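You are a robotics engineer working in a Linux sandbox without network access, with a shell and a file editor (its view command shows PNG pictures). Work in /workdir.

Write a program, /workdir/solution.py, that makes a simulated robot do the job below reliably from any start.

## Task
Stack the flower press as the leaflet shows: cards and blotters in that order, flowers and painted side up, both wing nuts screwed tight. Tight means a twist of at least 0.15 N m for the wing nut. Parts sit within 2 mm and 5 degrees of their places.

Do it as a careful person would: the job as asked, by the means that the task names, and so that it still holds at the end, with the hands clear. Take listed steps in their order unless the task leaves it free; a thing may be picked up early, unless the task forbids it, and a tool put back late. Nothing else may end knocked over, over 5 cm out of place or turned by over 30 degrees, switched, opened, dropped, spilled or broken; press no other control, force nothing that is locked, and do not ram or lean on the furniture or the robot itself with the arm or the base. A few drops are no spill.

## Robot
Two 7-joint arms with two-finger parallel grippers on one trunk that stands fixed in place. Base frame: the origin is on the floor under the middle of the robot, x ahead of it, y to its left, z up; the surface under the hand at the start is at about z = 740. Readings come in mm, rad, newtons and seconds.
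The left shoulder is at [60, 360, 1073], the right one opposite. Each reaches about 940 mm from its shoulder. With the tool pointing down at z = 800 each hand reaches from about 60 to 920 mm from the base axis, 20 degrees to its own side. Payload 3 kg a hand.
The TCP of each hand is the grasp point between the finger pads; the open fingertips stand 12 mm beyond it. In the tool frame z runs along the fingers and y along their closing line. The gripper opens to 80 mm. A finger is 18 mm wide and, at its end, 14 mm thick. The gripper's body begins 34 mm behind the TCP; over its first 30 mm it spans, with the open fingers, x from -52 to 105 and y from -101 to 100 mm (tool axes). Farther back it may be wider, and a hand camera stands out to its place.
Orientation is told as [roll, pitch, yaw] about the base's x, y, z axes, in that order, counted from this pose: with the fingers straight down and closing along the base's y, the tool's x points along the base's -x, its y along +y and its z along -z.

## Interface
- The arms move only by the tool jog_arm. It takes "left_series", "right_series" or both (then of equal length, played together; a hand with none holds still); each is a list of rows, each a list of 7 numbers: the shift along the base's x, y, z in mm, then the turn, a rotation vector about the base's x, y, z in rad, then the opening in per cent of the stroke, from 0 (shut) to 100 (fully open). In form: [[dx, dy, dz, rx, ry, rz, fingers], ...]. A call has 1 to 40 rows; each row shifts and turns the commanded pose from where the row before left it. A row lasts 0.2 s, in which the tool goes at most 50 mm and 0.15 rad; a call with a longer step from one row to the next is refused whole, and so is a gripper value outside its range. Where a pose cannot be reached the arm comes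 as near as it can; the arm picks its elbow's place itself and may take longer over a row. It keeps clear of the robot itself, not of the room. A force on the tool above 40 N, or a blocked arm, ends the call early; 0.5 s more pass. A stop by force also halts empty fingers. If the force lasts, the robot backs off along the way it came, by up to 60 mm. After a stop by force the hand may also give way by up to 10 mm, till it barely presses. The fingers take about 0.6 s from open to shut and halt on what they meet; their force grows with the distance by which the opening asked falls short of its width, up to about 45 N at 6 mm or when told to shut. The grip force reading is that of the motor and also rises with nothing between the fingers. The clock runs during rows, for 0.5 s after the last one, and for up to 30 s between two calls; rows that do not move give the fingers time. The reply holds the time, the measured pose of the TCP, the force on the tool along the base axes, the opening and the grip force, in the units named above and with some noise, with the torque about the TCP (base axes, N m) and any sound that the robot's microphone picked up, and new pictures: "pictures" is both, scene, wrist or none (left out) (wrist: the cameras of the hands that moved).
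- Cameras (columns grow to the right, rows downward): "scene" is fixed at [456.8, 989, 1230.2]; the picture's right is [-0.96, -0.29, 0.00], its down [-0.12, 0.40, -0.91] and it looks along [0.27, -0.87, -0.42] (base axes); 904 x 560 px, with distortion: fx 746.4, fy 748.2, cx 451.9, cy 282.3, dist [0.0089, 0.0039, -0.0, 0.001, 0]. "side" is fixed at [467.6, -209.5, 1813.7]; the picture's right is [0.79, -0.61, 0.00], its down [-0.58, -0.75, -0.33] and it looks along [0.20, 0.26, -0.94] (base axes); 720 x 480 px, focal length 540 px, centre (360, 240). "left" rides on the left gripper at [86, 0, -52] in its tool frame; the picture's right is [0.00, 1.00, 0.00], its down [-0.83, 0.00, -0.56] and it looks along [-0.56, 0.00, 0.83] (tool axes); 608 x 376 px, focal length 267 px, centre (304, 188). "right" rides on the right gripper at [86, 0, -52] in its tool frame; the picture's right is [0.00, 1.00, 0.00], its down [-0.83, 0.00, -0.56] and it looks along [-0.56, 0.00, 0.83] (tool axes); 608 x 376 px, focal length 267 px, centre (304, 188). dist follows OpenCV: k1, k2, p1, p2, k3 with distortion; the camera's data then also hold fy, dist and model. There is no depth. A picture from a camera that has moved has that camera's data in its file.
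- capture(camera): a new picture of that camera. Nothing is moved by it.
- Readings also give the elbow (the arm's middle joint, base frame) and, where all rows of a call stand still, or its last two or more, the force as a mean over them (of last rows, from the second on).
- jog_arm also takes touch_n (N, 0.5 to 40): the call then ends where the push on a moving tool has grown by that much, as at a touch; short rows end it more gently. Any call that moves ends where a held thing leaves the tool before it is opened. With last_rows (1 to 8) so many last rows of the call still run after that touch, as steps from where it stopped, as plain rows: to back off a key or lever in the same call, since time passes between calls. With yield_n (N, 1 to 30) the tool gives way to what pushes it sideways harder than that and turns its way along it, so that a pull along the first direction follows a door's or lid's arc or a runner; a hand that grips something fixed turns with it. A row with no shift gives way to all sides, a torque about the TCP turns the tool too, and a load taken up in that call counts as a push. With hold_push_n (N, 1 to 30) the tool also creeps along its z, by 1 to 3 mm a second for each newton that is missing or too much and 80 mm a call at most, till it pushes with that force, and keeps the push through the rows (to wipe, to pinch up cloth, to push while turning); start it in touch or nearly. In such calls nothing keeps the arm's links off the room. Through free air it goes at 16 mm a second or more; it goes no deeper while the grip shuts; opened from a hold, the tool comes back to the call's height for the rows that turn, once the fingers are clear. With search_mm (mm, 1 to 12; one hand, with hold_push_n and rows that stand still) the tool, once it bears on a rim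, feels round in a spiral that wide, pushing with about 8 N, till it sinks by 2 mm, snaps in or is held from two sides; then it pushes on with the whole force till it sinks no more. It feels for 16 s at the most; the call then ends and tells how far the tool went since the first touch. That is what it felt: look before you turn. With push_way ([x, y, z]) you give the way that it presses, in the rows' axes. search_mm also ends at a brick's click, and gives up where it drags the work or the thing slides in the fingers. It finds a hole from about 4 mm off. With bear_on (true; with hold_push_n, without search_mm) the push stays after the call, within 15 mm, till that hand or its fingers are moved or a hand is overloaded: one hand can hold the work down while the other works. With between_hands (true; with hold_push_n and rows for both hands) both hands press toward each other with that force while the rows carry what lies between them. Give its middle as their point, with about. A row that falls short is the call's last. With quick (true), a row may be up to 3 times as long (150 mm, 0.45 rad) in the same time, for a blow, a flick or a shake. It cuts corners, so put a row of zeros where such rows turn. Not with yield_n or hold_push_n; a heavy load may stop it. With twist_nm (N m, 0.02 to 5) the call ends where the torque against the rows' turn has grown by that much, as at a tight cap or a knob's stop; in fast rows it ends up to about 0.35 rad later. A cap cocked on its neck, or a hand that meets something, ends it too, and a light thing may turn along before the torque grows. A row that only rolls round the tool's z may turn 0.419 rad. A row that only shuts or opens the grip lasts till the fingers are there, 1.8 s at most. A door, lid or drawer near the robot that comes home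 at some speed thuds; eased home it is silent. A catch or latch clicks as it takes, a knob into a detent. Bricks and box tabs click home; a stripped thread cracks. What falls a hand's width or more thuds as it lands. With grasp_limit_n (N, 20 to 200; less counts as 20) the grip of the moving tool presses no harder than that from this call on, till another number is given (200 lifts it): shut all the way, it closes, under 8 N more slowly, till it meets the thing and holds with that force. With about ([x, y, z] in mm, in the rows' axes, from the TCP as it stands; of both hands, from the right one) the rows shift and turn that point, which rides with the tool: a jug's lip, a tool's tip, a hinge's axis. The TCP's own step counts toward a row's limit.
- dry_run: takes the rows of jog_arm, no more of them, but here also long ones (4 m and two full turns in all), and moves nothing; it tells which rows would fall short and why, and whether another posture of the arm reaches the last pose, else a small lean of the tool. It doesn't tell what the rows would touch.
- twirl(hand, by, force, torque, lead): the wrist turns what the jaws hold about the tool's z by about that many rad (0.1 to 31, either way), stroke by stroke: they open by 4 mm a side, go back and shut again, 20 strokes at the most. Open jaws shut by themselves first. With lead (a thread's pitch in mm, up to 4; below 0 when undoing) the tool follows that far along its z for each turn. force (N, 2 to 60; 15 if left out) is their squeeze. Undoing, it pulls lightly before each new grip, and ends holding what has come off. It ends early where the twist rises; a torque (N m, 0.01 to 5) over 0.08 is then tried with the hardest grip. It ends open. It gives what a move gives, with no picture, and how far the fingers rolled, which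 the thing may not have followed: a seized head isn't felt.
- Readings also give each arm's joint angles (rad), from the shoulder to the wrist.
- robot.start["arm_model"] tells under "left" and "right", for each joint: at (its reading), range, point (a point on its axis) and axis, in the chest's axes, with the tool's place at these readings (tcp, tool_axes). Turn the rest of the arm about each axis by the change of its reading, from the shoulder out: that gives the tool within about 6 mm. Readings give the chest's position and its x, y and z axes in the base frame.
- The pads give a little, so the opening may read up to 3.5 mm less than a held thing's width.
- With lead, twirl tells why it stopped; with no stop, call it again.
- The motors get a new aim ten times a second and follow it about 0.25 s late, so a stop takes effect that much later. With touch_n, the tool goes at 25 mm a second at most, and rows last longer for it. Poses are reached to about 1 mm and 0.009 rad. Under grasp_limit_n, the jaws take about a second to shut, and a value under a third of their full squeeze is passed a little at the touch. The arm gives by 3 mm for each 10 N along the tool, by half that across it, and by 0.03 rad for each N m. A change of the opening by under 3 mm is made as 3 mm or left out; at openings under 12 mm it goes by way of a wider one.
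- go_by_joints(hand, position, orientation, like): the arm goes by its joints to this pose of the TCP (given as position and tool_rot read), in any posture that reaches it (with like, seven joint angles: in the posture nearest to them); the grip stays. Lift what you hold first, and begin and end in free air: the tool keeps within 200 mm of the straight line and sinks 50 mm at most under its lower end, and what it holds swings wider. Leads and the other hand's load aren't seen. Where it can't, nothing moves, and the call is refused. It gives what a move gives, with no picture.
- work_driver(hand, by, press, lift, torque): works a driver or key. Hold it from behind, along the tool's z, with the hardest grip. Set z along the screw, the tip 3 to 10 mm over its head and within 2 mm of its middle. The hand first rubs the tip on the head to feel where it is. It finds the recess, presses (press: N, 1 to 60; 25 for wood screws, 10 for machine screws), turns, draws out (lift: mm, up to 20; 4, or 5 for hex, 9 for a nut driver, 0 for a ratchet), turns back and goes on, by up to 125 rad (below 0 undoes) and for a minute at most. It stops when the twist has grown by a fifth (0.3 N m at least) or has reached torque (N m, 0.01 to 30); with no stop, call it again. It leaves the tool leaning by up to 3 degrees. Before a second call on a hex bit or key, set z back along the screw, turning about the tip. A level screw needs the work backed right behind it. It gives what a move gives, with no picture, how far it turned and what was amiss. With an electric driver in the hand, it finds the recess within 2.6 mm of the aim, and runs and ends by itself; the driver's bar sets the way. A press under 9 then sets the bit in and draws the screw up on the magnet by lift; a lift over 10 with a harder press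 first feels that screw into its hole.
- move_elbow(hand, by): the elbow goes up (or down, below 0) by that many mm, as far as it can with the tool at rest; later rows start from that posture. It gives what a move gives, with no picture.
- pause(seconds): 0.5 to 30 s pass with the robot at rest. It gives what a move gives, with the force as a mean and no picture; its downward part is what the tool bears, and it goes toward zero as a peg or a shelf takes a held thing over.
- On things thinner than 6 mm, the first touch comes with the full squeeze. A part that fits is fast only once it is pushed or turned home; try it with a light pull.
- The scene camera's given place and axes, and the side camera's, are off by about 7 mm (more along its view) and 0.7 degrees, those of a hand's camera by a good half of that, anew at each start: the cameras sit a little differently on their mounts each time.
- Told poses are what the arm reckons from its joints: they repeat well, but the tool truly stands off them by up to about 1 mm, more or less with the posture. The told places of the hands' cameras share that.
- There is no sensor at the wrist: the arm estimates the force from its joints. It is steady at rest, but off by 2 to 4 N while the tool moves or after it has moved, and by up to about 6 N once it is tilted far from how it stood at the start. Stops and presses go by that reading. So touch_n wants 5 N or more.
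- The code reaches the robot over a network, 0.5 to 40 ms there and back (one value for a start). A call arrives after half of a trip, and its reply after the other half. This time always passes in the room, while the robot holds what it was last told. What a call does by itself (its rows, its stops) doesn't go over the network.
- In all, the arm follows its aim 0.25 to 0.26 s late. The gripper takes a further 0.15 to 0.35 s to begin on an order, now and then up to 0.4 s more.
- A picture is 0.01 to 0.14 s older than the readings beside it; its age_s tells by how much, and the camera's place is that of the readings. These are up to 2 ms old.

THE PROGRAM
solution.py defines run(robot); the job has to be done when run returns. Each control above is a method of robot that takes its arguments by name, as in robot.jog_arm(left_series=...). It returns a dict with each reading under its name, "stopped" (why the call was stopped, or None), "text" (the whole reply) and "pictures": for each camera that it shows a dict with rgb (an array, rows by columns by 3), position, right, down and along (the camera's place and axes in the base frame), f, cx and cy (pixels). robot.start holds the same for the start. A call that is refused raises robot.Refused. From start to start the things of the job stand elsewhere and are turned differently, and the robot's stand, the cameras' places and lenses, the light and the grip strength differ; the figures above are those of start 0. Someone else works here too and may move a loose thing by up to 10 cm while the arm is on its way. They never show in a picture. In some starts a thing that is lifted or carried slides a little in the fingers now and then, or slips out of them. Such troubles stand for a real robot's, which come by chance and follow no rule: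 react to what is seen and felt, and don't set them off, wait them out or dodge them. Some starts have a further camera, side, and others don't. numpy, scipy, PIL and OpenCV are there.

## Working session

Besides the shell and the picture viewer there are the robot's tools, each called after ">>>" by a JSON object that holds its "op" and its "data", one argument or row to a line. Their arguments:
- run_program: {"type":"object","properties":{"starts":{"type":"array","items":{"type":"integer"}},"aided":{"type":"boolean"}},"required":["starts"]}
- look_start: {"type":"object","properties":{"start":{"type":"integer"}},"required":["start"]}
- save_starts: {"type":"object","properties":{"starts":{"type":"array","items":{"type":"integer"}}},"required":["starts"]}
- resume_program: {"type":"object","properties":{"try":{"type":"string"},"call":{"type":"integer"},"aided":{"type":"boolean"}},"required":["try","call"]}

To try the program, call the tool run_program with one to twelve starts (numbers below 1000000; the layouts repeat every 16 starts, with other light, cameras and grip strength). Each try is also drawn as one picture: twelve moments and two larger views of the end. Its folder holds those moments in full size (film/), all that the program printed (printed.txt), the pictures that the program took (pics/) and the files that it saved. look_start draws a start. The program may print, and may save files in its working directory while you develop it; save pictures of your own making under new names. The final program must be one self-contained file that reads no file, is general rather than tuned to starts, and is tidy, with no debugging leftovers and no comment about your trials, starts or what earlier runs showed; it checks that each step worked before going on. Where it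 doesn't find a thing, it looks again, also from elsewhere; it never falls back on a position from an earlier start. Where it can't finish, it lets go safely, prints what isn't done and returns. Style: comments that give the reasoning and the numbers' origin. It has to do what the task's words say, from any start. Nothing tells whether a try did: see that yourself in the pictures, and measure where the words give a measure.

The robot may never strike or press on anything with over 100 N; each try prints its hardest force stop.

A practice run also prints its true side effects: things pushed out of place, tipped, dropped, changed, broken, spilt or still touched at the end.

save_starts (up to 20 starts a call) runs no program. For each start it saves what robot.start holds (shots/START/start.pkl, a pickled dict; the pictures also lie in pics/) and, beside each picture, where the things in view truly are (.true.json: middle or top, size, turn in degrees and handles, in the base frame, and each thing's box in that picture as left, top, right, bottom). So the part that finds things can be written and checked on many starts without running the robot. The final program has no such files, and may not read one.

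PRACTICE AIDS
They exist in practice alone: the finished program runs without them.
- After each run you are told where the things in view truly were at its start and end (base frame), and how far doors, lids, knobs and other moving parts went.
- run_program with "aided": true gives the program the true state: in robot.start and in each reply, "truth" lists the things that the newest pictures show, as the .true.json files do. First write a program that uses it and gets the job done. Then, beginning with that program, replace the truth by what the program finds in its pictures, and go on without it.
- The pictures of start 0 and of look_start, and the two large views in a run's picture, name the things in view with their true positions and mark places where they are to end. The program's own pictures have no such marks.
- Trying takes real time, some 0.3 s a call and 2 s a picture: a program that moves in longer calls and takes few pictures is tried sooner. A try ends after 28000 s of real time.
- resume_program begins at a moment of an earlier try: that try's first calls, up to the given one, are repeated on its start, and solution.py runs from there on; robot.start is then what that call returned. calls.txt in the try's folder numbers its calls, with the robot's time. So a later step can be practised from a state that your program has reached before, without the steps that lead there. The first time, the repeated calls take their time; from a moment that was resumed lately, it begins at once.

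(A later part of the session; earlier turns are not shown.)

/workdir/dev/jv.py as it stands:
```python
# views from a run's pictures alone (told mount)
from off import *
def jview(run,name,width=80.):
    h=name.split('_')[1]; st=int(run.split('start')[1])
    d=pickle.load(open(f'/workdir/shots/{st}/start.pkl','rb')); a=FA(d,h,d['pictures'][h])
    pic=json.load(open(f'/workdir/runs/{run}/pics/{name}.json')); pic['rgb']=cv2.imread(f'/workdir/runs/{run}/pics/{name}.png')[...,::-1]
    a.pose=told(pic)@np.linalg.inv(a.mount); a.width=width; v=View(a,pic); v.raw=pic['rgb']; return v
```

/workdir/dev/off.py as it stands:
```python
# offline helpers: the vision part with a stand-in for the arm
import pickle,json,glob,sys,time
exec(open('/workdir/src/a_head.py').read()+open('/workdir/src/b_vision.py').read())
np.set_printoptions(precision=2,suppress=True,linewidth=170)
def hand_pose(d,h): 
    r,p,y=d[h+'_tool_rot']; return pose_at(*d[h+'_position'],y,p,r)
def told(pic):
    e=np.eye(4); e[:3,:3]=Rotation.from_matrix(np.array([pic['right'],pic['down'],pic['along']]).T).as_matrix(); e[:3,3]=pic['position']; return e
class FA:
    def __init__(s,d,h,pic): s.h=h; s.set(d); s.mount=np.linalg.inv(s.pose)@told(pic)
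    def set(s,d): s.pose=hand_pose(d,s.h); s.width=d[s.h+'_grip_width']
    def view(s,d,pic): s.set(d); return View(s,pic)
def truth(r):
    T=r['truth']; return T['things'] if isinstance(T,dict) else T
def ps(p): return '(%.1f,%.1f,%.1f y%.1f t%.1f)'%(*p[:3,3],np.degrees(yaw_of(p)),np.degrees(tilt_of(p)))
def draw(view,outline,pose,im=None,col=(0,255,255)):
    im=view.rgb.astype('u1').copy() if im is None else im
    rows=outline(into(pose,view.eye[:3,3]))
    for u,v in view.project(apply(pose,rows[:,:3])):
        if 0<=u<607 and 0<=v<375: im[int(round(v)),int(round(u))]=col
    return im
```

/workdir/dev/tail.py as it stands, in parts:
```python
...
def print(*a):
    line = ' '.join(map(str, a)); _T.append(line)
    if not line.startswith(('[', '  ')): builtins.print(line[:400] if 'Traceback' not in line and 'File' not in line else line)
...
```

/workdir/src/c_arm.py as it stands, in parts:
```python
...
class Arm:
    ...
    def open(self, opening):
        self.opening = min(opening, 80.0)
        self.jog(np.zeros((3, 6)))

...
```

```bash
cd /workdir && cat src/d_job.py
```

```text
# -------------------------------------------------------------------- the job

NUT_GRIP = 17.0     # the TCP's height over a nut's foot: the pads span the boss and the wings
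NUT_OPENING = 48.0  # clears the wings, which span 34 mm
CARRY_Z = 822.0     # a sheet in hand then passes 18 mm over the bolts
TRIES = 7


def on_rails(board, pose):
    return tilt_of(pose) < 0.03 and abs(pose[2, 3] - board.thick - RAILS) < 2


class Job:
    def __init__(self, robot):
        replies = [robot.start]
        self.left, self.right = self.arms = [Arm(robot, replies, side) for side in ("left", "right")]
        self.busy = None      # the arm that is out over the table
        self.table = None     # the outline of the table's top
        self.leaflet = None
        self.press = None     # the base's pose, taken at the height of the bolts' tips
        self.sheets = []      # [board, pose] of the parts still to be stacked
        self.nuts = []        # where the loose nuts were seen last
        self.stack = [BASE]
        self.held = None      # the pose, in the hand's axes, of the board in hand
        self.home = None      # where the sheet being laid may be put back
        self.lost = False     # whether the part being fitted has been in the hand already
        self.turned = 0.0     # how far the nut being screwed on has been turned
        self.tight = []       # the bolts, as +1 or -1 along the press, that are done

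    def run(self):
        self.survey()
        self.retry("bring the base within reach", self.settle_base)
        for board in ORDER:
            self.lay(board)
        for end in (1, -1):
            self.turned, self.lost = 0.0, False
            self.retry("screw a wing nut on", self.fit_wing_nut, end)
            self.tight.append(end)

    def retry(self, what, step, *arguments):
        for _ in range(TRIES):
            try:
                return step(*arguments)
            except Mishap as why:
                print(f"Trying again to {what}: {why}.")
                self.let_go()
        raise Trouble(f"could not {what}")

    # ---- moving about

    def use(self, arm):
        """Only one hand is over the table at a time; the other waits at its side."""
        if self.busy not in (arm, None):
            self.park(self.busy)
        self.busy = arm

    def park(self, arm):
        self.travel(arm, pose_at(430, 480 * arm.sign, 980, -arm.sign * np.pi / 2))

    def travel(self, arm, target, speed=220.0, within=3.0):
        """Go to a pose over the table without passing over the parts' tops or the leaflet."""
        low = min(target[2, 3], TRAVEL_Z)
        arm.rise(low)
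        # A hand turning with a sheet in it sweeps 150 mm; sideways moves keep that much room.
        if self.leaflet is not None and arm.off(target) > 40:
            for pose in (arm.pose, target):
                over = into(self.leaflet, pose[:3, 3])[0] + 150 - (pose[2, 3] - TABLE) * LEAFLET_LEAN
                if over > 15:
                    arm.go(shifted(pose, *-over * self.leaflet[:2, 0]), speed, within=10)
        arm.go(target, speed, within)

    def let_go(self):
        """After a mishap: set down what may still be held, open and get clear."""
        arm = self.busy
        if arm.opening == 0 and arm.width > 5 and arm.pose[2, 3] > TABLE + 30:
            arm.feel(at_height(arm.pose, TABLE + 18), speed=20)
        arm.open(arm.width + 14)
        arm.rise()

    @property
    def stack_top(self):
        # The blotters settle to 2.8 mm.
        return TABLE + sum(2.8 if board.thick == 3 else board.thick for board in self.stack)

    def bolt(self, end):
        return self.press @ pose_at(end * BOLT_X)

    def in_leaflet(self, points, margin):
        """Which points are behind the leaflet's face, or within margin of it."""
        if self.leaflet is None:
            return np.zeros(np.shape(points)[:-1], bool)
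        local = into(self.leaflet, points)
        return ((local[..., 0] + margin > local[..., 2] * LEAFLET_LEAN)
                & (abs(local[..., 1]) < LEAFLET_HALF + margin))

    def hand_fits(self, pose):
        """Whether the hand's body and camera stay off the table, the leaflet and the press."""
        points = hand_points(pose)
        press = np.r_[box((-BOLT_X, BOLT_X), (0,), (0, -10, -20, -30, -40)),
                      box(np.linspace(-100, 100, 11), (-30, 30), (self.stack_top - BOLT_TOP,))]
        for end in self.tight:
            press = np.r_[press, circle(17, self.stack_top + NUT_HEIGHT - BOLT_TOP, 8) + (end * BOLT_X, 0, 0)]
        return (points[:, 2].min() > TABLE + 20 and not self.in_leaflet(points, 8).any()
                and hand_gap(pose, apply(self.press, press)) > 4)

    def on_table(self, pose, margin=0.0):
        return (cv2.pointPolygonTest(self.table, tuple(map(float, pose[:2, 3])), True) > margin
                and not self.in_leaflet(at_height(pose, TABLE)[:3, 3], 0))

    def nearest_arm(self, pose):
        return min(self.arms, key=lambda arm: arm.stretch(level(pose)))

    # ---- the first look round

    def survey(self):
        for arm in self.arms:
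            arm.opening = 80.0
            arm.go(pose_at(500, 50 + 270 * arm.sign, 1050))
        views = [arm.look() for arm in self.arms]
        self.take_stock(views)
        self.park(self.right)
        for arm in self.arms:
            # The sheets in the middle of this arm's range come first, the pale pansy last.
            sheets = sorted(self.sheets, key=lambda sheet: abs(arm.stretch(sheet[1]) - 600)
                            + 300 * (sheet[0] is PANSY))
            if not any(self.calibrate_camera(arm, *sheet) for sheet in sheets[:4]):
                raise Trouble(f"could not calibrate the {arm.side} camera")
        # The fingers hide the back of the table from the first two places, so the hand
        # now leans forward.  With the cameras true, the first pictures tell more, too.
        for x, y, lean in ((700, 120, 0.3), (700, 330, 0.3), (660, -100, 0.3), (450, 100, 0), (450, 480, 0)):
            views.append(self.look_down(self.nearest_arm(pose_at(x, y + 20)), x, y, lean=lean))
            self.take_stock(views)
            if self.leaflet is None:
                self.leaflet = spot_leaflet(views[-1], [pose for board, pose in self.sheets if board is TOP])
            if len(self.sheets) == len(ORDER) and self.leaflet is not None:
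                break
        if self.press is None:
            raise Trouble("could not find the base")
        spots = sorted((spot for view in views for spot in spot_nuts(view)), key=lambda spot: -spot[0])
        self.nuts = self.loose_nuts(pose for _, pose in spots)[:2]

    def look_down(self, arm, x, y, z=1030.0, lean=0.0):
        self.use(arm)
        arm.opening = 80.0
        self.travel(arm, arm.pulled_in(pose_at(x, y, z, pitch=-lean)))
        return arm.look()

    def take_stock(self, views):
        plan = whole_table()
        bare = self.bare_table(views, plan)
        _, labels, stats, _ = cv2.connectedComponentsWithStats(bare)
        top = labels == 1 + stats[1:, cv2.CC_STAT_AREA].argmax()
        self.table = cv2.convexHull(plan.xy[top].astype(np.float32))

        def best(board, count):
            spots = [(score, view, pose) for view in views
                     for score, pose in spot_boards(view, board, RAILS + board.thick, plan)
                     if score > 0.47 and self.on_table(pose, 10)]
            kept = []
            for _, view, pose in sorted(spots, key=lambda spot: -spot[0]):
                if all((abs(into(other, pose[:3, 3])[:2]) > (150, 45)).any() for _, other in kept):
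                    kept.append((view, pose))
            return kept[:count]

        self.sheets = [[board, pose] for board in (PANSY, FERN, DAISY, TOP) for _, pose in best(board, 1)]
        wood = best(CARD, 5)
        if wood:
            wood.sort(key=lambda spot: redness(*spot))
            self.press = level(wood[0][1], BOLT_TOP)
            self.sheets += [[CARD, pose] for _, pose in wood[1:]]

    def bare_table(self, views, plan):
        """1 where a view shows the bare table top and no view shows anything else."""
        seen = np.array([plan.of(view, view.likeness("table"), TABLE, unseen=0.5)
                         for view in views])
        bare = np.uint8((seen.max(0) > 0.6) & (seen.min(0) > 0.3))
        return cv2.morphologyEx(bare, cv2.MORPH_CLOSE, np.ones((3, 3)))  # drops specks

    def calibrate_camera(self, arm, board, guess):
        """Look at one sheet from five poses; says whether the views agree.

        Turning the hand shows where the camera sits, changing the height shows
        how it is tilted, and shifting sideways shows how it is turned.
        """
        self.use(arm)
        guess, told, views, poses = arm.handy(guess), arm.mount, [], []
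        across = arm.sign * np.pi / 2  # turned by this, the camera is between the sheet and the robot
        for x, z, yaw in ((-40, 880, 0), (-15, 815, 0), (-50, 850, across), (50, 850, across),
                          (20, 835, 2 * across)):
            hand = level(guess, z) @ pose_at(x, yaw=yaw)
            if not arm.reaches(hand):
                continue
            self.travel(arm, hand)
            views.append(arm.look())
            spots = spot_boards(views[-1], board, RAILS + board.thick, around(guess),
                                yaw_of(guess) + np.radians(np.arange(-12, 13, 2)))
            spots = [pose for _, pose in spots if apart(pose, guess) < 35]
            if not spots:
                return False
            poses.append(fit_outline(views[-1], board_outline(board), spots[0],
                                     np.array([4, 4, 6, 0.03, 0.015, 0.015]), (16, 10, 6, 3, 2))[0])
            if len(poses) == 1:
                guess = poses[0]
        if len(views) > 3 and calibrate(arm, views, board, poses) < 0.7:
            return True
        arm.mount = told
        return False

    # ---- finding a board again

    def stand_off(self, arm):
        """The TCP's place along a board that brings the camera 15 mm short of the hole.

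        So it sees the hole, and a bolt through it, even with the board in hand.
        """
        return pose_at(-BOLT_X - 15 - arm.mount[0, 3])

    def inspect(self, arm, board, guess):
        """Measure a board from straight above.  Gives its pose and the view, or None."""
        self.use(arm)
        arm.opening = board.width + 14
        for _ in range(3):
            guess = arm.handy(guess)
            self.travel(arm, arm.pulled_in(level(guess, TRAVEL_Z) @ self.stand_off(arm)))
            view = arm.look()
            pose, quality = measure_board(view, board, guess)
            if quality < 0.72:
                return None
            if apart(pose, guess) < 6 and abs(wrap(yaw_of(pose) - yaw_of(guess))) < 0.06:
                break
            guess = pose
        return pose, view

    def search(self, arm, board, near, wanted=lambda pose: True):
        """Look for a board from high up, first round the place near, then all over."""
        x, y = near[:2, 3]
        for eye_x, eye_y in ((x - 70, y), (500, 50 + 250 * arm.sign), (600, 50), (500, 50 - 250 * arm.sign)):
            looker = arm if arm.stretch(pose_at(eye_x, eye_y, 1000)) < REACH + 60 else self.nearest_arm(pose_at(eye_x, eye_y))
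            view = self.look_down(looker, eye_x, eye_y, 1000)
            # It may lie on the table, on a rest or on the press.
            spots = [(score - apart(pose, near) / 600, pose) for z in (745, 765, 790)
                     for score, pose in spot_boards(view, board, z, Plan(eye_x + 120, eye_y, 300, 400, 3.0))
                     if self.on_table(pose, -20)]
            tried = []
            for _, guess in sorted(spots, key=lambda spot: -spot[0]):
                if len(tried) < 3 and all(apart(guess, other) > 30 for other in tried):
                    tried.append(guess)
                    inspector = arm if arm.reaches(arm.handy(level(guess))) else self.nearest_arm(guess)
                    found = self.inspect(inspector, board, guess)
                    if found and wanted(found[0]):
                        return found[0]
        raise Mishap(f"the {board.name} is not to be seen")

    def measure_press(self, arm):
        """Find the press with this arm's own camera, from where it will lay a sheet.

        The arm's own errors are then the same in measuring and in laying.
        """
        top = self.stack[-1]

        def is_top(pose):
            return abs(pose[2, 3] - self.stack_top) < 1.8 and tilt_of(pose) < 0.025

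        found = self.inspect(arm, top, at_height(self.press, self.stack_top))
        if not (found and is_top(found[0])):
            found = self.inspect(arm, top, self.search(arm, top, self.press, is_top))
        if not found:
            raise Mishap("the press is not to be seen")
        self.press = facing(locate_bolts(found[1], found[0], top), yaw_of(self.press))

    # ---- taking and putting down boards

    def take_board(self, arm, board, pose):
        """Grip a board by its long edges."""
        # The tips go 5 mm below the underside, so the board may slide a little and still be held.
        grasp = arm.handy(pose) @ self.stand_off(arm) @ pose_at(z=TIPS - 5 - board.thick)
        if board is BASE:  # in the middle, and high enough for the camera to pass over the bolt
            grasp = level(arm.handy(pose), TABLE + 18)
        lowest = finger_points(grasp, board.width + 14)[:, 2].min()
        grasp = shifted(grasp, z=max(0.0, TABLE + 0.2 - lowest))
        arm.go(shifted(grasp, z=24), 120, within=0.8)
        arm.feel(grasp, speed=20)
        arm.grip(20)  # the lightest grip, so that a card doesn't buckle
        if abs(arm.width - board.width + 0.6) > 3:
            raise Mishap(f"the fingers missed the {board.name}")
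        self.held = np.linalg.inv(arm.pose) @ arm.handy(pose) @ pose_at(y=into(arm.handy(pose), arm.pose[:3, 3])[1])

    def put_board(self, arm, board, place):
        """Put the board in hand down at the pose place."""
        hand = arm.handy(place) @ np.linalg.inv(self.held)
        self.travel(arm, at_height(hand, max(arm.pose[2, 3], hand[2, 3] + 10)), 120)
        arm.go(shifted(hand, z=8), 80)
        arm.feel(shifted(hand, z=0.5))
        arm.open(board.width + 14)
        arm.rise()

    def rake_in(self, arm, board, pose):
        """Draw a sheet that is out of reach nearer along its rails.

        Leaning outward, the open fingers get behind its far edge; two points
        keep it from turning.
        """
        outward = facing(level(pose) @ pose_at(yaw=np.pi / 2), arm.bearing(pose))
        pull = 25.0
        while arm.stretch(shifted(level(pose), *-pull * outward[:2, 0])) > REACH - 20:
            pull += 5
        for lean in np.radians(np.arange(12, 35, 2)):
            # The camera goes on the far, raised side.  The fingers' lowest corners end
            # 3 mm below the sheet, and 6 mm behind it where they pass its top.
            hand = outward @ pose_at(yaw=np.pi, pitch=lean)
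            corner = apply(outward, (board.width / 2 + 6 + (board.thick + 3) * np.tan(lean), 0, -board.thick - 3))
            hand[:3, 3] = corner - hand[:3, :3] @ (9, 0, -TIPS)
            if arm.reaches(hand) and self.hand_fits(hand):
                break
        else:
            raise Trouble(f"the {board.name} is out of reach")
        arm.opening = 56.0  # the fingers stay between the rails
        self.travel(arm, at_height(hand, TRAVEL_Z))
        arm.go(shifted(hand, z=20), 100, within=1.5)
        arm.feel(hand, speed=20)
        arm.feel(shifted(arm.pose, *-(pull + 6) * outward[:2, 0]), speed=25, force=10)
        arm.go(shifted(arm.pose, *5 * outward[:2, 0]), 30)
        arm.rise()
        return shifted(pose, *-pull * outward[:2, 0])

    # ---- the base

    def free_room(self, view, ignore=()):
        """A function that tells how far points are from anything but bare table."""
        plan = whole_table()
        bare = self.bare_table([view], plan)
        for outline in ignore:
            fill(bare, plan.index(outline), 1)
        for board, pose in self.sheets:
            fill(bare, plan.index(apply(pose, box((-100, 100), (-28, 28), (0,)))), 0)
        bare[self.in_leaflet(np.dstack([plan.xy, np.full(bare.shape, TABLE)]), 0)] = 0
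        room = cv2.distanceTransform(bare, cv2.DIST_L2, 5) * plan.cell

        def room_at(points):
            flat = plan.index(points).reshape(-1, points.shape[-2], 2)
            return sample(room, flat, outside=0.0).min(1).reshape(points.shape[:-2])
        return room_at

    def workable(self, press):
        """Whether both hands can lay sheets here, and a hand can spin on each bolt."""
        press = level(press, TABLE + 25)
        bolts = [press @ pose_at(end * BOLT_X) for end in (1, -1)]
        return (all(arm.stretch(press) < REACH - 14 for arm in self.arms)
                and all(self.nearest_arm(bolt).stretch(bolt) < REACH - 20 for bolt in bolts)
                and not any(self.in_leaflet(at_height(bolt, BOLT_TOP + 35)[:3, 3], 130) for bolt in bolts))

    def settle_base(self):
        """Leave the base where it is if that will do; else shift it as little as will."""
        for _ in range(4):
            arm = self.nearest_arm(self.press)
            self.measure_press(arm)
            view = self.look_down(arm, self.press[0, 3] - 130, self.press[1, 3])
            room_at = self.free_room(view, [apply(self.press, box((-114, 114), (-42, 42), (0,)))])
            site = self.choose_site(room_at)
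            if site is None:
                return
            self.measure_press(arm)
            self.take_board(arm, BASE, at_height(self.press, self.stack_top))
            arm.go(shifted(arm.pose, z=24), 60)  # clear of the nuts
            hand = facing(at_height(site, self.stack_top), yaw_of(arm.pose)) @ np.linalg.inv(self.held)
            arm.go(shifted(hand, z=24), 80)
            self.press = site
            arm.go(shifted(hand, z=8), 60)
            arm.feel(hand)
            arm.open(BASE.width + 14)
            arm.rise()
        raise Trouble("found no good place for the base")

    def choose_site(self, room_at):
        """The nearest workable place with bare table round it; None if the base may stay."""
        rim = box(np.linspace(-100, 100, 11), (-30, 0, 30), (0,))
        fingers = box((-20, 0, 20), (-48, 48), (0,))
        if self.workable(self.press) and not any(
                (abs(into(self.press, nut[:3, 3])[:2]) < (40, 66)).all() for nut in self.nuts):
            return None
        steps = np.arange(-200, 201, 10.0)
        moves = sorted(box(steps, steps, np.radians(np.arange(-90, 91, 10))),
                       key=lambda move: np.hypot(*move[:2]) + 90 * abs(move[2]))
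        for margin in (16, 8):
            for x, y, turn in moves:
                site = shifted(self.press, x, y) @ pose_at(yaw=turn)
                if (room_at(apply(site, rim)) > margin and room_at(apply(site, fingers)) > 4
                        and all(self.workable(shifted(site, *nudge)) for nudge in ((6, 6), (6, -6)))):
                    return site
        raise Trouble("found no free place for the base")

    # ---- the sheets

    def lay(self, board):
        choices = [sheet for sheet in self.sheets if sheet[0] is board]
        if not choices:
            arm = self.left if board is CARD else self.right
            choices = [[board, self.retry(f"find the {board.name}", self.search, arm, board,
                                          pose_at(700, 50 + 300 * arm.sign), self.is_loose)]]
            self.sheets += choices
        sheet = min(choices, key=lambda sheet: sheet[1][0, 3])
        self.home, self.lost = sheet[1], False
        self.retry(f"lay the {board.name}", self.try_to_lay, sheet)
        self.sheets = [other for other in self.sheets if other is not sheet]
        self.stack.append(board)

    def is_loose(self, pose):
        """Whether a board is something else than the top of the stack."""
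        return apart(pose, self.press) > 3 or pose[2, 3] > self.stack_top + 1.8

    def is_seated(self, board, pose):
        holes = into(self.press, apply(pose, [(-BOLT_X, 0, 0), (BOLT_X, 0, 0)]))
        return (np.hypot(abs(holes[:, 0]) - BOLT_X, holes[:, 1]).max() < 2.5 and tilt_of(pose) < 0.02
                and abs(pose[2, 3] - self.stack_top - board.thick) < 1.8)

    def locate_sheet(self, sheet):
        """Measure the sheet where it was, or wherever it has got to.  Gives the arm over it."""
        board, guess = sheet
        arm = self.arm_for(board, guess)
        found = self.inspect(arm, board, guess)
        if not (found and self.is_loose(found[0])):
            guess = self.search(arm, board, guess, self.is_loose)
            arm = self.arm_for(board, guess)
            found = self.inspect(arm, board, guess)
        if not found:
            raise Mishap(f"the {board.name} can't be measured")
        sheet[1] = found[0]
        return arm

    def arm_for(self, board, pose):
        arm = self.left if board is CARD else self.right
        return arm if arm.stretch(level(pose)) < REACH - 10 else self.nearest_arm(pose)

    def try_to_lay(self, sheet):
        board = sheet[0]
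        if self.lost:
            # The sheet has been in the hand, and may now be on the press or hide it.
            arm = self.locate_sheet(sheet)
            if self.is_seated(board, sheet[1]):
                return
            if apart(sheet[1], self.home) > 30 and (apart(sheet[1], self.press) < 190 or not on_rails(*sheet)):
                self.carry(arm, sheet, self.put_board, self.home)
                sheet[1] = self.home
        arm = self.arm_for(board, sheet[1])
        self.measure_press(arm)
        if self.locate_sheet(sheet) is not arm:
            raise Mishap(f"the {board.name} has moved")
        if not arm.reaches(arm.handy(level(sheet[1])) @ self.stand_off(arm)):
            sheet[1] = self.rake_in(arm, board, sheet[1])
            self.locate_sheet(sheet)
        if on_rails(*sheet) and apart(sheet[1], self.press) > 100:
            self.home = sheet[1]
        self.carry(arm, sheet, self.thread)
        sheet[1] = at_height(self.press, self.stack_top + board.thick)
        found = self.inspect(arm, board, sheet[1])
        if not (found and self.is_seated(board, found[0])):
            raise Mishap(f"the {board.name} doesn't lie flat on the stack")

    def carry(self, arm, sheet, step, *arguments):
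        """Take the sheet up and do step with it.

        If that fails with the sheet still in hand, it goes back to its rest;
        if it has fallen, it is to be looked for under the hand.
        """
        board, self.lost = sheet[0], True
        self.take_board(arm, *sheet)
        try:
            arm.rise(CARRY_Z, 60)
            try:
                step(arm, board, *arguments)
            except Mishap:
                if arm.opening == 0 and arm.width > board.width - 5:
                    arm.rise(CARRY_Z, 40)
                    self.put_board(arm, board, self.home)
                raise
        except Mishap:
            sheet[1] = level(arm.pose @ self.held, RAILS + board.thick)
            raise

    def thread(self, arm, board):
        """Bring the held sheet's holes over the bolts, lower it down them and let it go."""
        press = arm.handy(self.press)

        def hand_for(underside, nudge=np.eye(4)):
            return at_height(press, underside + board.thick) @ nudge @ np.linalg.inv(self.held)

        self.travel(arm, at_height(hand_for(BOLT_TOP), CARRY_Z), 150)
        # If it catches, the far hole, which can't be seen, is the likelier one to be off.
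        for far, along in ((0, 0), (1.2, 0), (-1.2, 0), (0, 1), (0, -1)):
            self.held = measure_held(arm.look(), board, self.held)
            if tilt_of(self.held) > 0.07:  # to level it, the camera would have to dip onto a bolt
                raise Mishap("it hangs askew in the fingers")
            nudge = pose_at(along, far / 2, yaw=far / (2 * BOLT_X))
            arm.go(hand_for(BOLT_TOP + 4, nudge), 60, within=0.3)
            touched = arm.feel(shifted(arm.pose, z=-12), speed=8)
            view = arm.look()
            now, quality = fit_outline(view, board_outline(board), view.hand @ self.held,
                                       IN_HAND * (0.1, 1, 1, 1, 1, 1), (22, 14, 8, 4, 2.5, 2))
            # A hole that missed its bolt tips the sheet or pushes it up in the fingers.
            holes = apply(now, [(-BOLT_X, 0, -board.thick), (BOLT_X, 0, -board.thick)])
            if holes[:, 2].max() < BOLT_TOP - (2.5 if touched else 4):
                break
            arm.go(shifted(arm.pose, z=BOLT_TOP + 8 - holes[:, 2].min()), 40)
        else:
            raise Mishap("its holes don't go over the bolts")
        # The fingers are as far apart as the sheets below are wide, so they stop above them.
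        lowest = min(holes[:, 2].min(), arm.pose[2, 3] - TIPS)
        arm.feel(shifted(arm.pose, z=self.stack_top + 1.5 - lowest), speed=22, force=8)
        arm.open(board.width + 10)
        arm.rise()
```

```bash
cd /workdir && cat src/e_nuts.py
```

```text
    # ---- the wing nuts

    def loose_nuts(self, spots):
        """Of brass spots, best first, those that are on the table and not part of something."""
        kept = []
        for pose in spots:
            painted = any((abs(into(sheet, pose[:3, 3])[:2]) < (100, 30)).all() for _, sheet in self.sheets)
            if self.on_table(pose) and not painted and all(apart(pose, other) > 25 for other in kept):
                kept.append(pose)
        return kept

    def find_nut(self, end):
        """A loose nut's pose and a view of the table round it."""
        self.nuts.sort(key=lambda nut: apart(nut, self.bolt(end)))
        places = [(*nut[:2, 3], 930) for nut in self.nuts] + [(650, y, 1030) for y in (50, 300, -200)]
        for x, y, z in places:
            view = self.look_down(self.nearest_arm(pose_at(x, y)), min(x + 20, 760), y, z)
            found = []
            for floor in (TABLE, self.stack_top):  # a nut may have fallen on the top board
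                for guess in self.loose_nuts(pose for _, pose in spot_nuts(view, floor)):
                    on_press = (abs(into(self.press, guess[:3, 3])[:2]) < (100, 28)).all()
                    if on_press == (floor > TABLE) and not self.is_fitted(view, guess):
                        found.append(measure_nut(view, guess))
            found = [pose for pose, overlap in found if overlap > 0.66]
            if found:
                return min(found, key=lambda nut: apart(nut, pose_at(x, y))), view
        raise Mishap("no loose wing nut is to be seen")

    def is_fitted(self, view, spot):
        """Whether a brass spot is one of the nuts that are on their bolts already."""
        seen = view.unproject(view.project(apply(spot, (0, 0, 9))), self.stack_top + 9)
        return any(np.linalg.norm(seen[:2] - self.bolt(end)[:2, 3]) < 16 for end in self.tight)

    def nut_grasps(self, nut, arms, turns=(0,), leans=(0,)):
        """(arm, hand pose) for all grasps of the nut that are in reach and hit nothing."""
        for lean in np.radians(leans):
            for turn in np.radians(turns):
                for arm in arms:
                    ahead = arm.handy(level(nut) @ pose_at(yaw=turn))
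                    for hand in (ahead, ahead @ pose_at(yaw=np.pi)):
                        hand = hand @ pose_at(z=NUT_GRIP + 4 * abs(lean), pitch=lean)
                        if arm.reaches(hand) and self.hand_fits(hand):
                            yield arm, hand

    def take_nut(self, arm, nut, hand, opening):
        """Look at the nut from just above the grasp, correct the grasp by that, and grip."""
        grasp = np.linalg.inv(nut) @ hand
        self.use(arm)
        arm.opening = 60.0
        self.travel(arm, at_height(hand, TRAVEL_Z))
        arm.go(shifted(hand, z=36) if self.hand_fits(shifted(hand, z=36)) else arm.pose, 120)
        seen, overlap = fit_nut(arm.look(), [nut], np.array([3, 3, 0, 0.2, 0, 0]))
        if overlap < 0.7 or apart(seen, nut) > 6:
            raise Mishap("the nut is not where it was")
        hand = seen @ grasp
        arm.opening = opening
        arm.go(shifted(hand, z=18), 60, within=0.3)
        arm.feel(shifted(arm.pose, z=-18), speed=20)
        arm.grip(30)
        if not 8 < arm.width < 37:
            raise Mishap("the fingers missed the nut")

    def fetch_nut(self, nut, view, arms):
        """Shift a nut that can't be taken squarely where it is to a place where it can."""
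        room_at = self.free_room(view, [apply(nut, circle(30, 0))])
        # The closing pads swing wings that are up to 30 degrees off into line; at 90 they pinch their tips.
        grasps = self.nut_grasps(nut, sorted(self.arms, key=lambda arm: arm.stretch(nut)),
                                 (0, 15, -15, 90, 30, -30), (0, 8, -8, 16, 22, 28, 32))
        arm, hand = next(((arm, hand) for arm, hand in grasps
                          if nut[2, 3] > TABLE or room_at(finger_points(hand, 42)) > 0), (None, None))
        if arm is None:
            raise Mishap("there is no room to take the nut")
        self.take_nut(arm, nut, hand, 42.0)
        hand = arm.pose
        wings = yaw_of(hand) + (np.pi / 2 if arm.width > 22 else 0)
        steps = np.arange(-300, 301, 15.0)
        for shift in sorted(box(steps, steps, (TABLE - nut[2, 3],)), key=np.linalg.norm):
            place, there = pose_at(*(nut[:3, 3] + shift), wings), shifted(hand, *shift)
            if (room_at(place[None, :3, 3]) > 38 and arm.reaches(there) and self.hand_fits(there)
                    and all(any(self.nut_grasps(shifted(place, x, y), arms))
                            for x, y in ((12, 12), (12, -12), (-12, 12), (-12, -12)))):
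                break
        else:
            raise Mishap("there is no free place for the nut")
        way = np.linspace(nut[:3, 3], place[:3, 3], 20)
        skim = room_at(way) > 25 and all(self.hand_fits(shifted(hand, *(point - way[0]))) for point in way)
        high = hand[2, 3] + 5 if skim else TRAVEL_Z
        arm.go(at_height(hand, high), 60)
        arm.go(at_height(there, high), 80)
        arm.go(shifted(there, z=5), 60)
        arm.feel(there, speed=8)
        arm.open(NUT_OPENING)
        arm.rise()
        self.nuts = [other for other in self.nuts if apart(other, nut) > 30] + [place]

    def fit_wing_nut(self, end):
        arm = self.nearest_arm(self.bolt(end))
        self.measure_press(arm)
        nut = self.nut_on_bolt(arm, end) if self.lost else None
        if nut is None:
            self.turned = 0.0
            arm = self.bring_nut(end)
            nut = self.nut_on_bolt(arm, end)
        if nut is None:
            raise Mishap("the nut has not stayed on the bolt")
        self.screw_down(arm, nut)

    def bring_nut(self, end):
        """Take a loose nut and start it on the bolt.  Gives the arm that did it."""
        bolt = self.bolt(end)
        arms = [arm for arm in self.arms if arm.stretch(bolt) < REACH - 20] or [self.nearest_arm(bolt)]
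        for _ in range(3):
            nut, view = self.find_nut(end)
            room_at = self.free_room(view, [apply(nut, circle(30, 0))])
            grasps = self.nut_grasps(nut, sorted(arms, key=lambda arm: arm.stretch(nut)))
            arm, hand = next(((arm, hand) for arm, hand in grasps
                              if nut[2, 3] > TABLE or room_at(finger_points(hand, 24)) > 0), (None, None))
            if arm is not None:
                break
            self.fetch_nut(nut, view, arms)
        else:
            raise Mishap("the nut can't be taken squarely")
        self.take_nut(arm, nut, hand, 24.0)
        taken, self.lost = arm.pose, True
        self.nuts = [other for other in self.nuts if apart(other, nut) > 30]
        try:
            self.start_nut(arm, end)
        except Mishap:
            if arm.opening == 0 and arm.width > 2:  # still in hand: back to where it stood
                self.travel(arm, at_height(taken, TRAVEL_Z), 150)
                arm.go(shifted(taken, z=12), 80)
                arm.feel(taken)
                arm.open(NUT_OPENING)
            self.nuts.append(level(arm.pose, TABLE))
            raise
        return arm

    def start_nut(self, arm, end):
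        """Set the nut in hand on the bolt's tip and give it its first half turn."""
        nominal = pose_at(z=-NUT_GRIP)
        before = measure_held_nut(arm.look(), nominal)
        # From this yaw both wrists can turn half round; the look is across the arm, so it needs no more reach.
        over = pose_at(*self.bolt(end)[:3, 3], arm.bearing(self.bolt(end)) + np.pi / 2)
        arm.rise(speed=60)
        self.travel(arm, at_height(over, TRAVEL_Z) @ pose_at(-arm.mount[0, 3] - 22), 150)
        view = arm.look()
        top, quality = fit_outline(view, board_outline(TOP), at_height(self.press, self.stack_top), LYING)
        if quality < 0.55 or apart(top, self.press) > 6:
            raise Mishap("the press is not where it was")
        hole = level(top, BOLT_TOP) @ pose_at(end * BOLT_X)
        tip = scan_bolt(view, hole, 7, 1.0, 1.0)
        over[:3, 3] = (hole[:3, 3] + tip) / 2
        after = measure_held_nut(view, before)
        held = after @ np.linalg.inv(before) @ nominal
        print("  nut in hand", _ps(before), _ps(after), _ps(held), "top q%.2f" % quality, "hole", into(self.bolt(end), hole[:3, 3]).round(1), "tip", into(self.bolt(end), tip).round(1))
        held = nominal
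        # The jaws centre the nut sideways, so it is likelier to be off along the wings.
        for x, y in ((0, 0), (1.4, 0), (-1.4, 0), (0, 1.3), (0, -1.3), (2.8, 0), (-2.8, 0),
                     (1.4, 1.3), (1.4, -1.3), (-1.4, 1.3), (-1.4, -1.3)):
            hand = over @ pose_at(x, y) @ np.linalg.inv(held)
            arm.go(shifted(hand, z=6), 60, within=0.3)
            arm.feel(shifted(arm.pose, z=-12.5), speed=6, force=5)
            print("  nut try", x, y, "sunk %.1f" % (hand[2, 3] - arm.pose[2, 3]))
            if hand[2, 3] - arm.pose[2, 3] > 2.4:  # the bore takes the tip 4 mm deep; a miss stays on top
                break
        else:
            raise Mishap("the nut doesn't go on the bolt")
        self.turn_nut(arm, np.pi, 0.2, push=6)
        arm.open(NUT_OPENING)

    def turn_nut(self, arm, angle, step, push, **options):
        """Turn clockwise, pushing down.  Says whether the twist stopped it."""
        count, start = int(np.ceil(angle / step)), yaw_of(arm.pose)
        stopped = arm.jog([(0, 0, 0, 0, 0, -angle / count)] * count, hold_push_n=push, **options)
        self.turned += (start - yaw_of(arm.pose) + 0.1) % (2 * np.pi) - 0.1
        return bool(stopped)

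    def nut_on_bolt(self, arm, end):
        """The pose of the nut on this bolt, or None."""
        bolt = self.bolt(end)
        arm.opening = 60.0
        self.travel(arm, pose_at(*bolt[:2, 3], TRAVEL_Z, arm.bearing(bolt) - np.pi / 2) @ pose_at(50))
        nut, overlap = measure_nut(arm.look(), at_height(bolt, self.nut_foot))
        print("  on bolt", into(bolt, nut[:3, 3]).round(1), "%.2f" % overlap, "turned %.1f" % (self.turned / np.pi))
        return nut if overlap > 0.7 and apart(nut, bolt) < 6 else None

    @property
    def nut_foot(self):
        """A nut catches 6 turns, of 1 mm each, over the finished stack."""
        return self.stack_top + max(6.0 - self.turned / (2 * np.pi), 0.0)

    def screw_down(self, arm, nut):
        """Run the nut down in half turns and tighten it.

        Nothing holds the press but its friction on the table, so near the seat
        the hand bears down with 26 N, which holds 0.6 N m, and turns in short
        steps.  The arm's twist reading has an offset that changes with the
        posture; the true twist is what goes away when the fingers open.
        """
        middle, wings = arm.bearing(nut), yaw_of(nut)
        while self.turned < 18 * np.pi:
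            # The wrist turns from 90 degrees left of the bearing to 90 degrees right of it.
            ahead = (wings - middle + np.radians(70)) % np.pi - np.radians(70)
            hand = pose_at(*nut[:2, 3], self.nut_foot + NUT_GRIP, middle + ahead)
            arm.opening = NUT_OPENING
            if apart(arm.pose, hand) > 10:
                arm.go(at_height(hand, TRAVEL_Z))
            else:
                arm.roll_back(hand)
            arm.go(hand, 60, within=0.7)
            near_seat = self.turned > 8.3 * np.pi
            arm.grip(200 if near_seat else 30)
            if abs(arm.width - 11.2) > 3:
                raise Mishap("the fingers missed the nut's boss")
            angle, resisted = ahead + np.pi / 2, False
            if near_seat:
                least, count = arm.twist, int(np.ceil(angle / 0.45))
                for _ in range(count):
                    resisted = self.turn_nut(arm, angle / count, 0.08, push=26, twist_nm=0.4)
                    least = min(least, arm.twist)
                    print("    %.2f tw %.2f F %s z %.1f w %.1f" % (self.turned / np.pi, arm.twist, arm.read("contact_force"), arm.pose[2, 3], arm.width), resisted)
                    if resisted or arm.twist - least > 0.3:
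                        break
            else:
                self.turn_nut(arm, angle, 0.2, push=6)
            loaded, wings = arm.twist, yaw_of(arm.pose)
            arm.open(NUT_OPENING)
            print("  stroke %.2f" % (self.turned / np.pi), "twist %.2f" % (loaded - arm.twist), arm.pose[:3, 3].round(1))
            if near_seat and loaded - arm.twist > 0.27:
                arm.rise()
                return
        raise Trouble("a wing nut turns without getting tight")

    def leave(self):
        """Let go of whatever is held and take both hands away from the table."""
        if self.busy is not None:
            if self.busy.opening == 0:
                self.let_go()
            self.park(self.busy)


def run(robot):
    job = Job(robot)
    try:
        job.run()
        print("The press is stacked and both wing nuts are tight.")
    except (Trouble, Mishap, robot.Refused) as why:
        left = [board.name for board in ORDER[len(job.stack) - 1:]] + ["wing nut"] * (2 - len(job.tight))
        print(f"Stopped: {why}.  Not done: {', '.join(left)}.")
    try:
        job.leave()
    except (Mishap, robot.Refused) as why:
        print(f"The hand could not be taken away: {why}.")
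```

```bash
cd /workdir && cat dev/rp.py && ls dev runs | head -100 && python3 - <<'E'
import json
t=json.load(open('shots/4/pics/000_scene.true.json')) if __import__('os').path.exists('shots/4/pics/000_scene.true.json') else None
print(json.dumps(t)[:2500])
E
ls shots/4 shots/4/pics
```

```text
# offline access to a run: Run('014_start0').view(286)
import sys; sys.path.insert(0,'/workdir/dev')
from off import *
import os,re
class Run:
    def __init__(s,name):
        s.dir='/workdir/runs/'+name; s.log=pickle.load(open(s.dir+'/log.pkl','rb')); s.mount={}
        for h in('left','right'):
            d=s.log[0][2]; s.mount[h]=np.linalg.inv(hand_pose(d,h))@told(d['pictures'][h])
        if os.path.exists(s.dir+'/mounts.pkl'): s.mount.update(pickle.load(open(s.dir+'/mounts.pkl','rb')))
        s.files=dict(zip(s.shots(),[f for f in sorted(glob.glob(s.dir+'/pics/*.png'),key=lambda f:int(os.path.basename(f).split('_')[0])) if not os.path.basename(f).startswith('000')]))
    def state(s,n,h):
        for k in range(n,-1,-1):
            if h+'_position' in s.log[k][2]: return s.log[k][2]
    def shots(s): return [n for n,l in enumerate(s.log) if l[0]=='capture']
    def view(s,n):
        h=s.log[n][1]['camera']; pic=dict(s.log[n][2]['pictures'][h])
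        pic['rgb']=cv2.imread(s.files[n])[...,::-1]
        d=s.state(n,h); a=FA(d,h,pic); a.side=h; a.mount=s.mount[h]; v=a.view(d,pic); v.raw=pic['rgb']; return v
    def truth(s,n):
        for k in range(n,-1,-1):
            if s.log[k][2].get('truth'): return truth(s.log[k][2])
dev:
base.py
col.py
e1.py
e2.py
e3.py
e4.py
e5.py
fit0.py
jv.py
mont.py
mounts.pkl
nutlib.py
off.py
rp.py
t_coarse.py
t_col2.py
t_fine.py
t_geo.py
t_leaf.py
t_stack.py
t_stock.py
tail.py

runs:
003_start0
004_start1
005_start1
006_start1
007_start1
008_start0
008_start1
008_start6
008_start8
009_start1
010_start1
011_start1
012_start1
013_start1
014_start0
014_start4
015_start0
015_start12
015_start3
015_start4
015_start5
015_start7
{"time_s": 0.0, "things": [{"name": "press base", "centre": [703.0, 131.0, 768.0], "size": [200.0, 60.0, 57.0], "yaw": -69.0, "tilt": 0, "foot_top_z": [740.0, 797.0], "box": [486, 284, 544, 375]}, {"name": "press card", "centre": [633.0, 431.0, 756.0], "size": [194.0, 54.0, 4.0], "yaw": -103.0, "tilt": 0, "foot_top_z": [754.0, 758.0], "box": [414, 407, 566, 527]}, {"name": "pansy blotter", "centre": [812.0, -190.0, 755.0], "size": [194.0, 54.0, 3.0], "yaw": -99.0, "tilt": 0, "foot_top_z": [754.0, 757.0], "box": [464, 244, 537, 277]}, {"name": "press card", "centre": [718.0, 414.0, 756.0], "size": [194.0, 54.0, 4.0], "yaw": -102.0, "tilt": 0, "foot_top_z": [754.0, 758.0], "box": [338, 388, 491, 493]}, {"name": "fern blotter", "centre": [643.0, -158.0, 755.0], "size": [194.0, 54.0, 3.0], "yaw": -100.0, "tilt": 0, "foot_top_z": [754.0, 757.0], "box": [556, 257, 626, 295]}, {"name": "press card", "centre": [802.0, 398.0, 756.0], "size": [194.0, 54.0, 4.0], "yaw": -101.0, "tilt": 0, "foot_top_z": [754.0, 758.0], "box": [270, 370, 425, 465]}, {"name": "daisy blotter",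 "centre": [727.0, -174.0, 755.0], "size": [194.0, 54.0, 3.0], "yaw": -102.0, "tilt": 0, "foot_top_z": [754.0, 757.0], "box": [506, 251, 581, 286]}, {"name": "press card", "centre": [886.0, 381.0, 756.0], "size": [194.0, 54.0, 4.0], "yaw": -100.0, "tilt": 0, "foot_top_z": [754.0, 758.0], "box": [211, 354, 365, 439]}, {"name": "top board", "centre": [896.0, -207.0, 759.0], "size": [200.0, 56.0, 10.0], "yaw": -101.0, "tilt": 0, "foot_top_z": [754.0, 764.0], "box": [420, 235, 499, 269]}, {"name": "wing nut", "centre": [573.0, 117.0, 750.0], "size": [34.0, 18.0, 20.0], "yaw": -22.0, "tilt": 0, "foot_top_z": [740.0, 760.0], "box": [598, 335, 622, 356]}, {"name": "wing nut", "centre": [662.0, -11.0, 750.0], "size": [34.0, 18.0, 20.0], "yaw": 54.0, "tilt": 0, "foot_top_z": [740.0, 760.0], "box": [555, 297, 572, 314]}, {"name": "drying rest", "centre": [769.0, -182.0, 747.0], "size": [120.0, 330.0, 14.0], "yaw": -101.0, "tilt": 0, "foot_top_z": [740.0, 754.0], "box": [448, 248, 624, 298]}, {"name": "drying rest", "centre": [760.0, 406.0, 747.0], "size": [120.0, 330.0, 14.0], "yaw": -101.0, "tilt": 0, "foot_top_z": [740.0, 754.0], "box": [232, 367, 557, 520]}]}
shots/4:
pics
start.pkl

shots/4/pics:
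000_left.json
000_left.png
000_left.true.json
000_right.json
000_right.png
000_right.true.json
000_scene.json
000_scene.png
000_scene.true.json
000_side.json
000_side.png
000_side.true.json
```

```bash
cd /workdir && cat dev/off.py && cat dev/t_leaf.py | head -40 && cat dev/t_geo.py | head -60; tail -8 runs/015_start4/trace.txt
```

```text
# offline helpers: the vision part with a stand-in for the arm
import pickle,json,glob,sys,time
exec(open('/workdir/src/a_head.py').read()+open('/workdir/src/b_vision.py').read())
np.set_printoptions(precision=2,suppress=True,linewidth=170)
def hand_pose(d,h): 
    r,p,y=d[h+'_tool_rot']; return pose_at(*d[h+'_position'],y,p,r)
def told(pic):
    e=np.eye(4); e[:3,:3]=Rotation.from_matrix(np.array([pic['right'],pic['down'],pic['along']]).T).as_matrix(); e[:3,3]=pic['position']; return e
class FA:
    def __init__(s,d,h,pic): s.h=h; s.set(d); s.mount=np.linalg.inv(s.pose)@told(pic)
    def set(s,d): s.pose=hand_pose(d,s.h); s.width=d[s.h+'_grip_width']
    def view(s,d,pic): s.set(d); return View(s,pic)
def truth(r):
    T=r['truth']; return T['things'] if isinstance(T,dict) else T
def ps(p): return '(%.1f,%.1f,%.1f y%.1f t%.1f)'%(*p[:3,3],np.degrees(yaw_of(p)),np.degrees(tilt_of(p)))
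def draw(view,outline,pose,im=None,col=(0,255,255)):
    im=view.rgb.astype('u1').copy() if im is None else im
    rows=outline(into(pose,view.eye[:3,3]))
    for u,v in view.project(apply(pose,rows[:,:3])):
        if 0<=u<607 and 0<=v<375: im[int(round(v)),int(round(u))]=col
    return im
from jv import *
import os
def sview(st,h):
    d=pickle.load(open(f'/workdir/shots/{st}/start.pkl','rb')); a=FA(d,h,d['pictures'][h]); return a.view(d,d['pictures'][h])
om=Plan.match
def m(s,im,pat,size,yaws,least):
    r=om(s,im,pat,size,yaws,0.1); global last; last=[round(float(x[0]),2) for x in r[:3]]; return [x for x in r if x[0]>least]
Plan.match=m
for st in range(16):
    T={}
    for f in glob.glob(f'/workdir/shots/{st}/pics/*.true.json'):
        j=json.load(open(f)); j=j['things'] if isinstance(j,dict) else j
        for t in j: T[t['name']]=t
    lf=[(t.get('centre'),t.get('yaw')) for n,t in T.items() if 'leaf' in n]; tp=[pose_at(*t['centre'],np.radians(t['yaw'])) for n,t in T.items() if 'top' in n]
    for h in('left','right'):
        p=spot_leaflet(sview(st,h),tp); print(st,h,last,p is not None and ps(p@pose_at(96)),lf if h=='left' else '')
from off import *
import off
from scipy.optimize import minimize
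M=pickle.load(open('mounts.pkl','rb')); NUT=[]; ims=[]
for run in('008_start0','008_start1','008_start6','008_start8'):
    log=pickle.load(open(f'../runs/{run}/log.pkl','rb'))
    L=[l for l in log if l[0]=='base']; arm=FA(L[0][3],'left',L[0][2]['pictures']['left']); m0=arm.mount; arm.mount=M[run,'left']
    vs=[arm.view(l[3],l[2]['pictures']['left']) for l in L]; t=[t for t in truth(L[0][2]) if t['name']=='press base'][0]
    x=np.array([*t['centre'][:2],751,np.radians(t['yaw']),1,1.])
    for reach in(6,4,3,2):
        tr=[trace(v,board_outline(BASE),pose_at(*x[:4])@np.diag([x[4],x[5],1,1]),reach) for v in vs]
        f=lambda x:np.concatenate([misfit(v,a,pose_at(*x[:4])@np.diag([x[4],x[5],1,1])) for v,a in zip(vs,tr)])
        x=least_squares(f,x,loss='soft_l1',f_scale=.4,x_scale=[1,1,1,.01,.01,.01]).x
    y=np.array([x[0],x[1],797,x[3],1,0.])
    def fb(y):
        out=[]
        for v,(p,a,b,c) in zip(vs,tr):
            p=p.copy(); c0=np.sign(p[:,0])*82; p[:,0]=c0*y[4]+(p[:,0]-c0)*(1+y[5]/3); p[:,1]*=1+y[5]/3
            out.append(misfit(v,(p,a,b,c),pose_at(*y[:4])))
        return np.concatenate(out)
    for reach in(3,3,2,2):
        tr=[trace(v,bolt_outline((-82,82),25),pose_at(*y[:4]),reach) for v in vs]
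        y=least_squares(fb,y,loss='soft_l1',f_scale=.4,x_scale=[1,1,1,.01,.01,1]).x
    print(run,t['centre'],'base',x[:3],x[4]*200,x[5]*60,'mad %.2f'%np.median(abs(f(x))) if 0 else '','bolts',y[:3],y[4]*82,3+y[5],np.median(abs(fb(y))))
    for k in(1,2):
        v=vs[k]; P=pose_at(*y[:4]); im=v.rgb.astype('u1')
        for b in(-82,82):
            u=v.project(apply(P,(b,0,-8))); 
            if 0<u[0]<608 and 0<u[1]<376:
                A=np.array([[5,0,110-5*u[0]],[0,5,110-5*u[1]]]); c=cv2.warpAffine(im,A,(220,220),flags=cv2.INTER_CUBIC)
                for q in v.project(apply(P,bolt_outline((b,),25)(into(P,v.eye[:3,3]))[:,:3])): cv2.circle(c,tuple(np.round(A@[*q,1]).astype(int).tolist()),1,(0,255,255),-1)
                ims.append(c)
    for l in log:
        if l[0]=='nut':
            v=arm.view(l[3],l[2]['pictures']['left']); sp=sorted(spot_nuts(v),key=lambda s:apart(s[1],v.hand))
            p,q=fit_nut(v,[sp[0][1]@pose_at(yaw=a) for a in np.arange(12)*np.pi/12],np.array([5,5,0,.4,0,0]))
            if q>.7: NUT.append([v,p])
    if run[-1]=='6':
        L=[l for l in log if l[1]=='left' and l[0]=='sheet']; arm2=FA(L[0][3],'left',L[0][2]['pictures']['left']); ex=[]
        for l in L[1:4]:
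            v=arm2.view(l[3],l[2]['pictures']['left']); c=v.hand[:3,3]; sp=[s for s in spot_boards(v,CARD,758,Plan(c[0],c[1],140,2.)) if np.linalg.norm(s[1][:2,3]-c[:2])<30]
            p,q=fit_outline(v,board_outline(CARD),sp[0][1],np.array([4,4,6,.03,.015,.015])); ex.append(cv2.resize(draw(v,board_outline(CARD),p,draw(v,board_outline(CARD),sp[0][1],None,(255,0,255))),(513,317),interpolation=cv2.INTER_AREA))
def setp(g):
    W=g[4:].reshape(-1,2); off.NUT_PIECES[:]=[np.r_[circle(g[0],0.),circle(g[0],g[1])],np.r_[circle(g[2],2.),circle(g[2],g[3])]]+[np.array([(s*r,y,z) for r,z in W for y in(-1.5,1.5)]) for s in(1,-1)]
g=np.r_[9,2,6,12,np.ravel(WING)]
def sc(g,sp=np.zeros(6)):
    setp(g); r=[fit_nut(v,[p],sp) for v,p in NUT]
    if sp.any():
        for n,(p,q) in zip(NUT,r): n[1]=p
    return np.mean([q for p,q in r])
for size in(1.5,1,1,.6,.6,.3,.3):
    best=sc(g,np.array([1,1,0,.1,0,0]))
    for i in range(len(g)):
        for s in(1,-1):
            t=g.copy(); t[i]+=s*size*(.4 if i in(0,2) else 1); q=sc(t)
            if q>best: g,best=t,q
print(best,g); setp(g); print(*[ps(p) for v,p in NUT]); print(np.array([fit_nut(v,[p],np.zeros(6))[1] for v,p in NUT]))
nn=[]
for v,p in NUT[::2][:7]:
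    u=v.project(apply(p,(0,0,9))); A=np.array([[2.5,0,110-2.5*u[0]],[0,2.5,110-2.5*u[1]]]); c=cv2.warpAffine(v.rgb.astype('u1'),A,(220,220),flags=cv2.INTER_CUBIC)
[212 t334] measure_board card (819.3,398.6,758.0 y-106.5 t0.1) q0.94
[218 t345] measure_held (18.0,-0.1,-2.6 y0.4 t0.4) was (18.1,0.1,-3.3 y0.4 t0.1)
[229 t356] measure_board card (642.5,121.4,776.2 y-67.6 t0.3) q0.92
[232 t363] measure_board card (642.0,120.6,776.0 y111.9 t0.2) q0.84
[232 t363] locate_bolts right (642.3,120.4,797.0 y111.9 t0.0) off [[-82.2, -0.3], [81.8, -0.1]]
[234 t367] measure_board top board (895.6,-207.1,764.6 y79.1 t0.1) q1.00
Stopped: the top board is out of reach.  Not done: top board, wing nut, wing nut.
END t=371 calls=236
```

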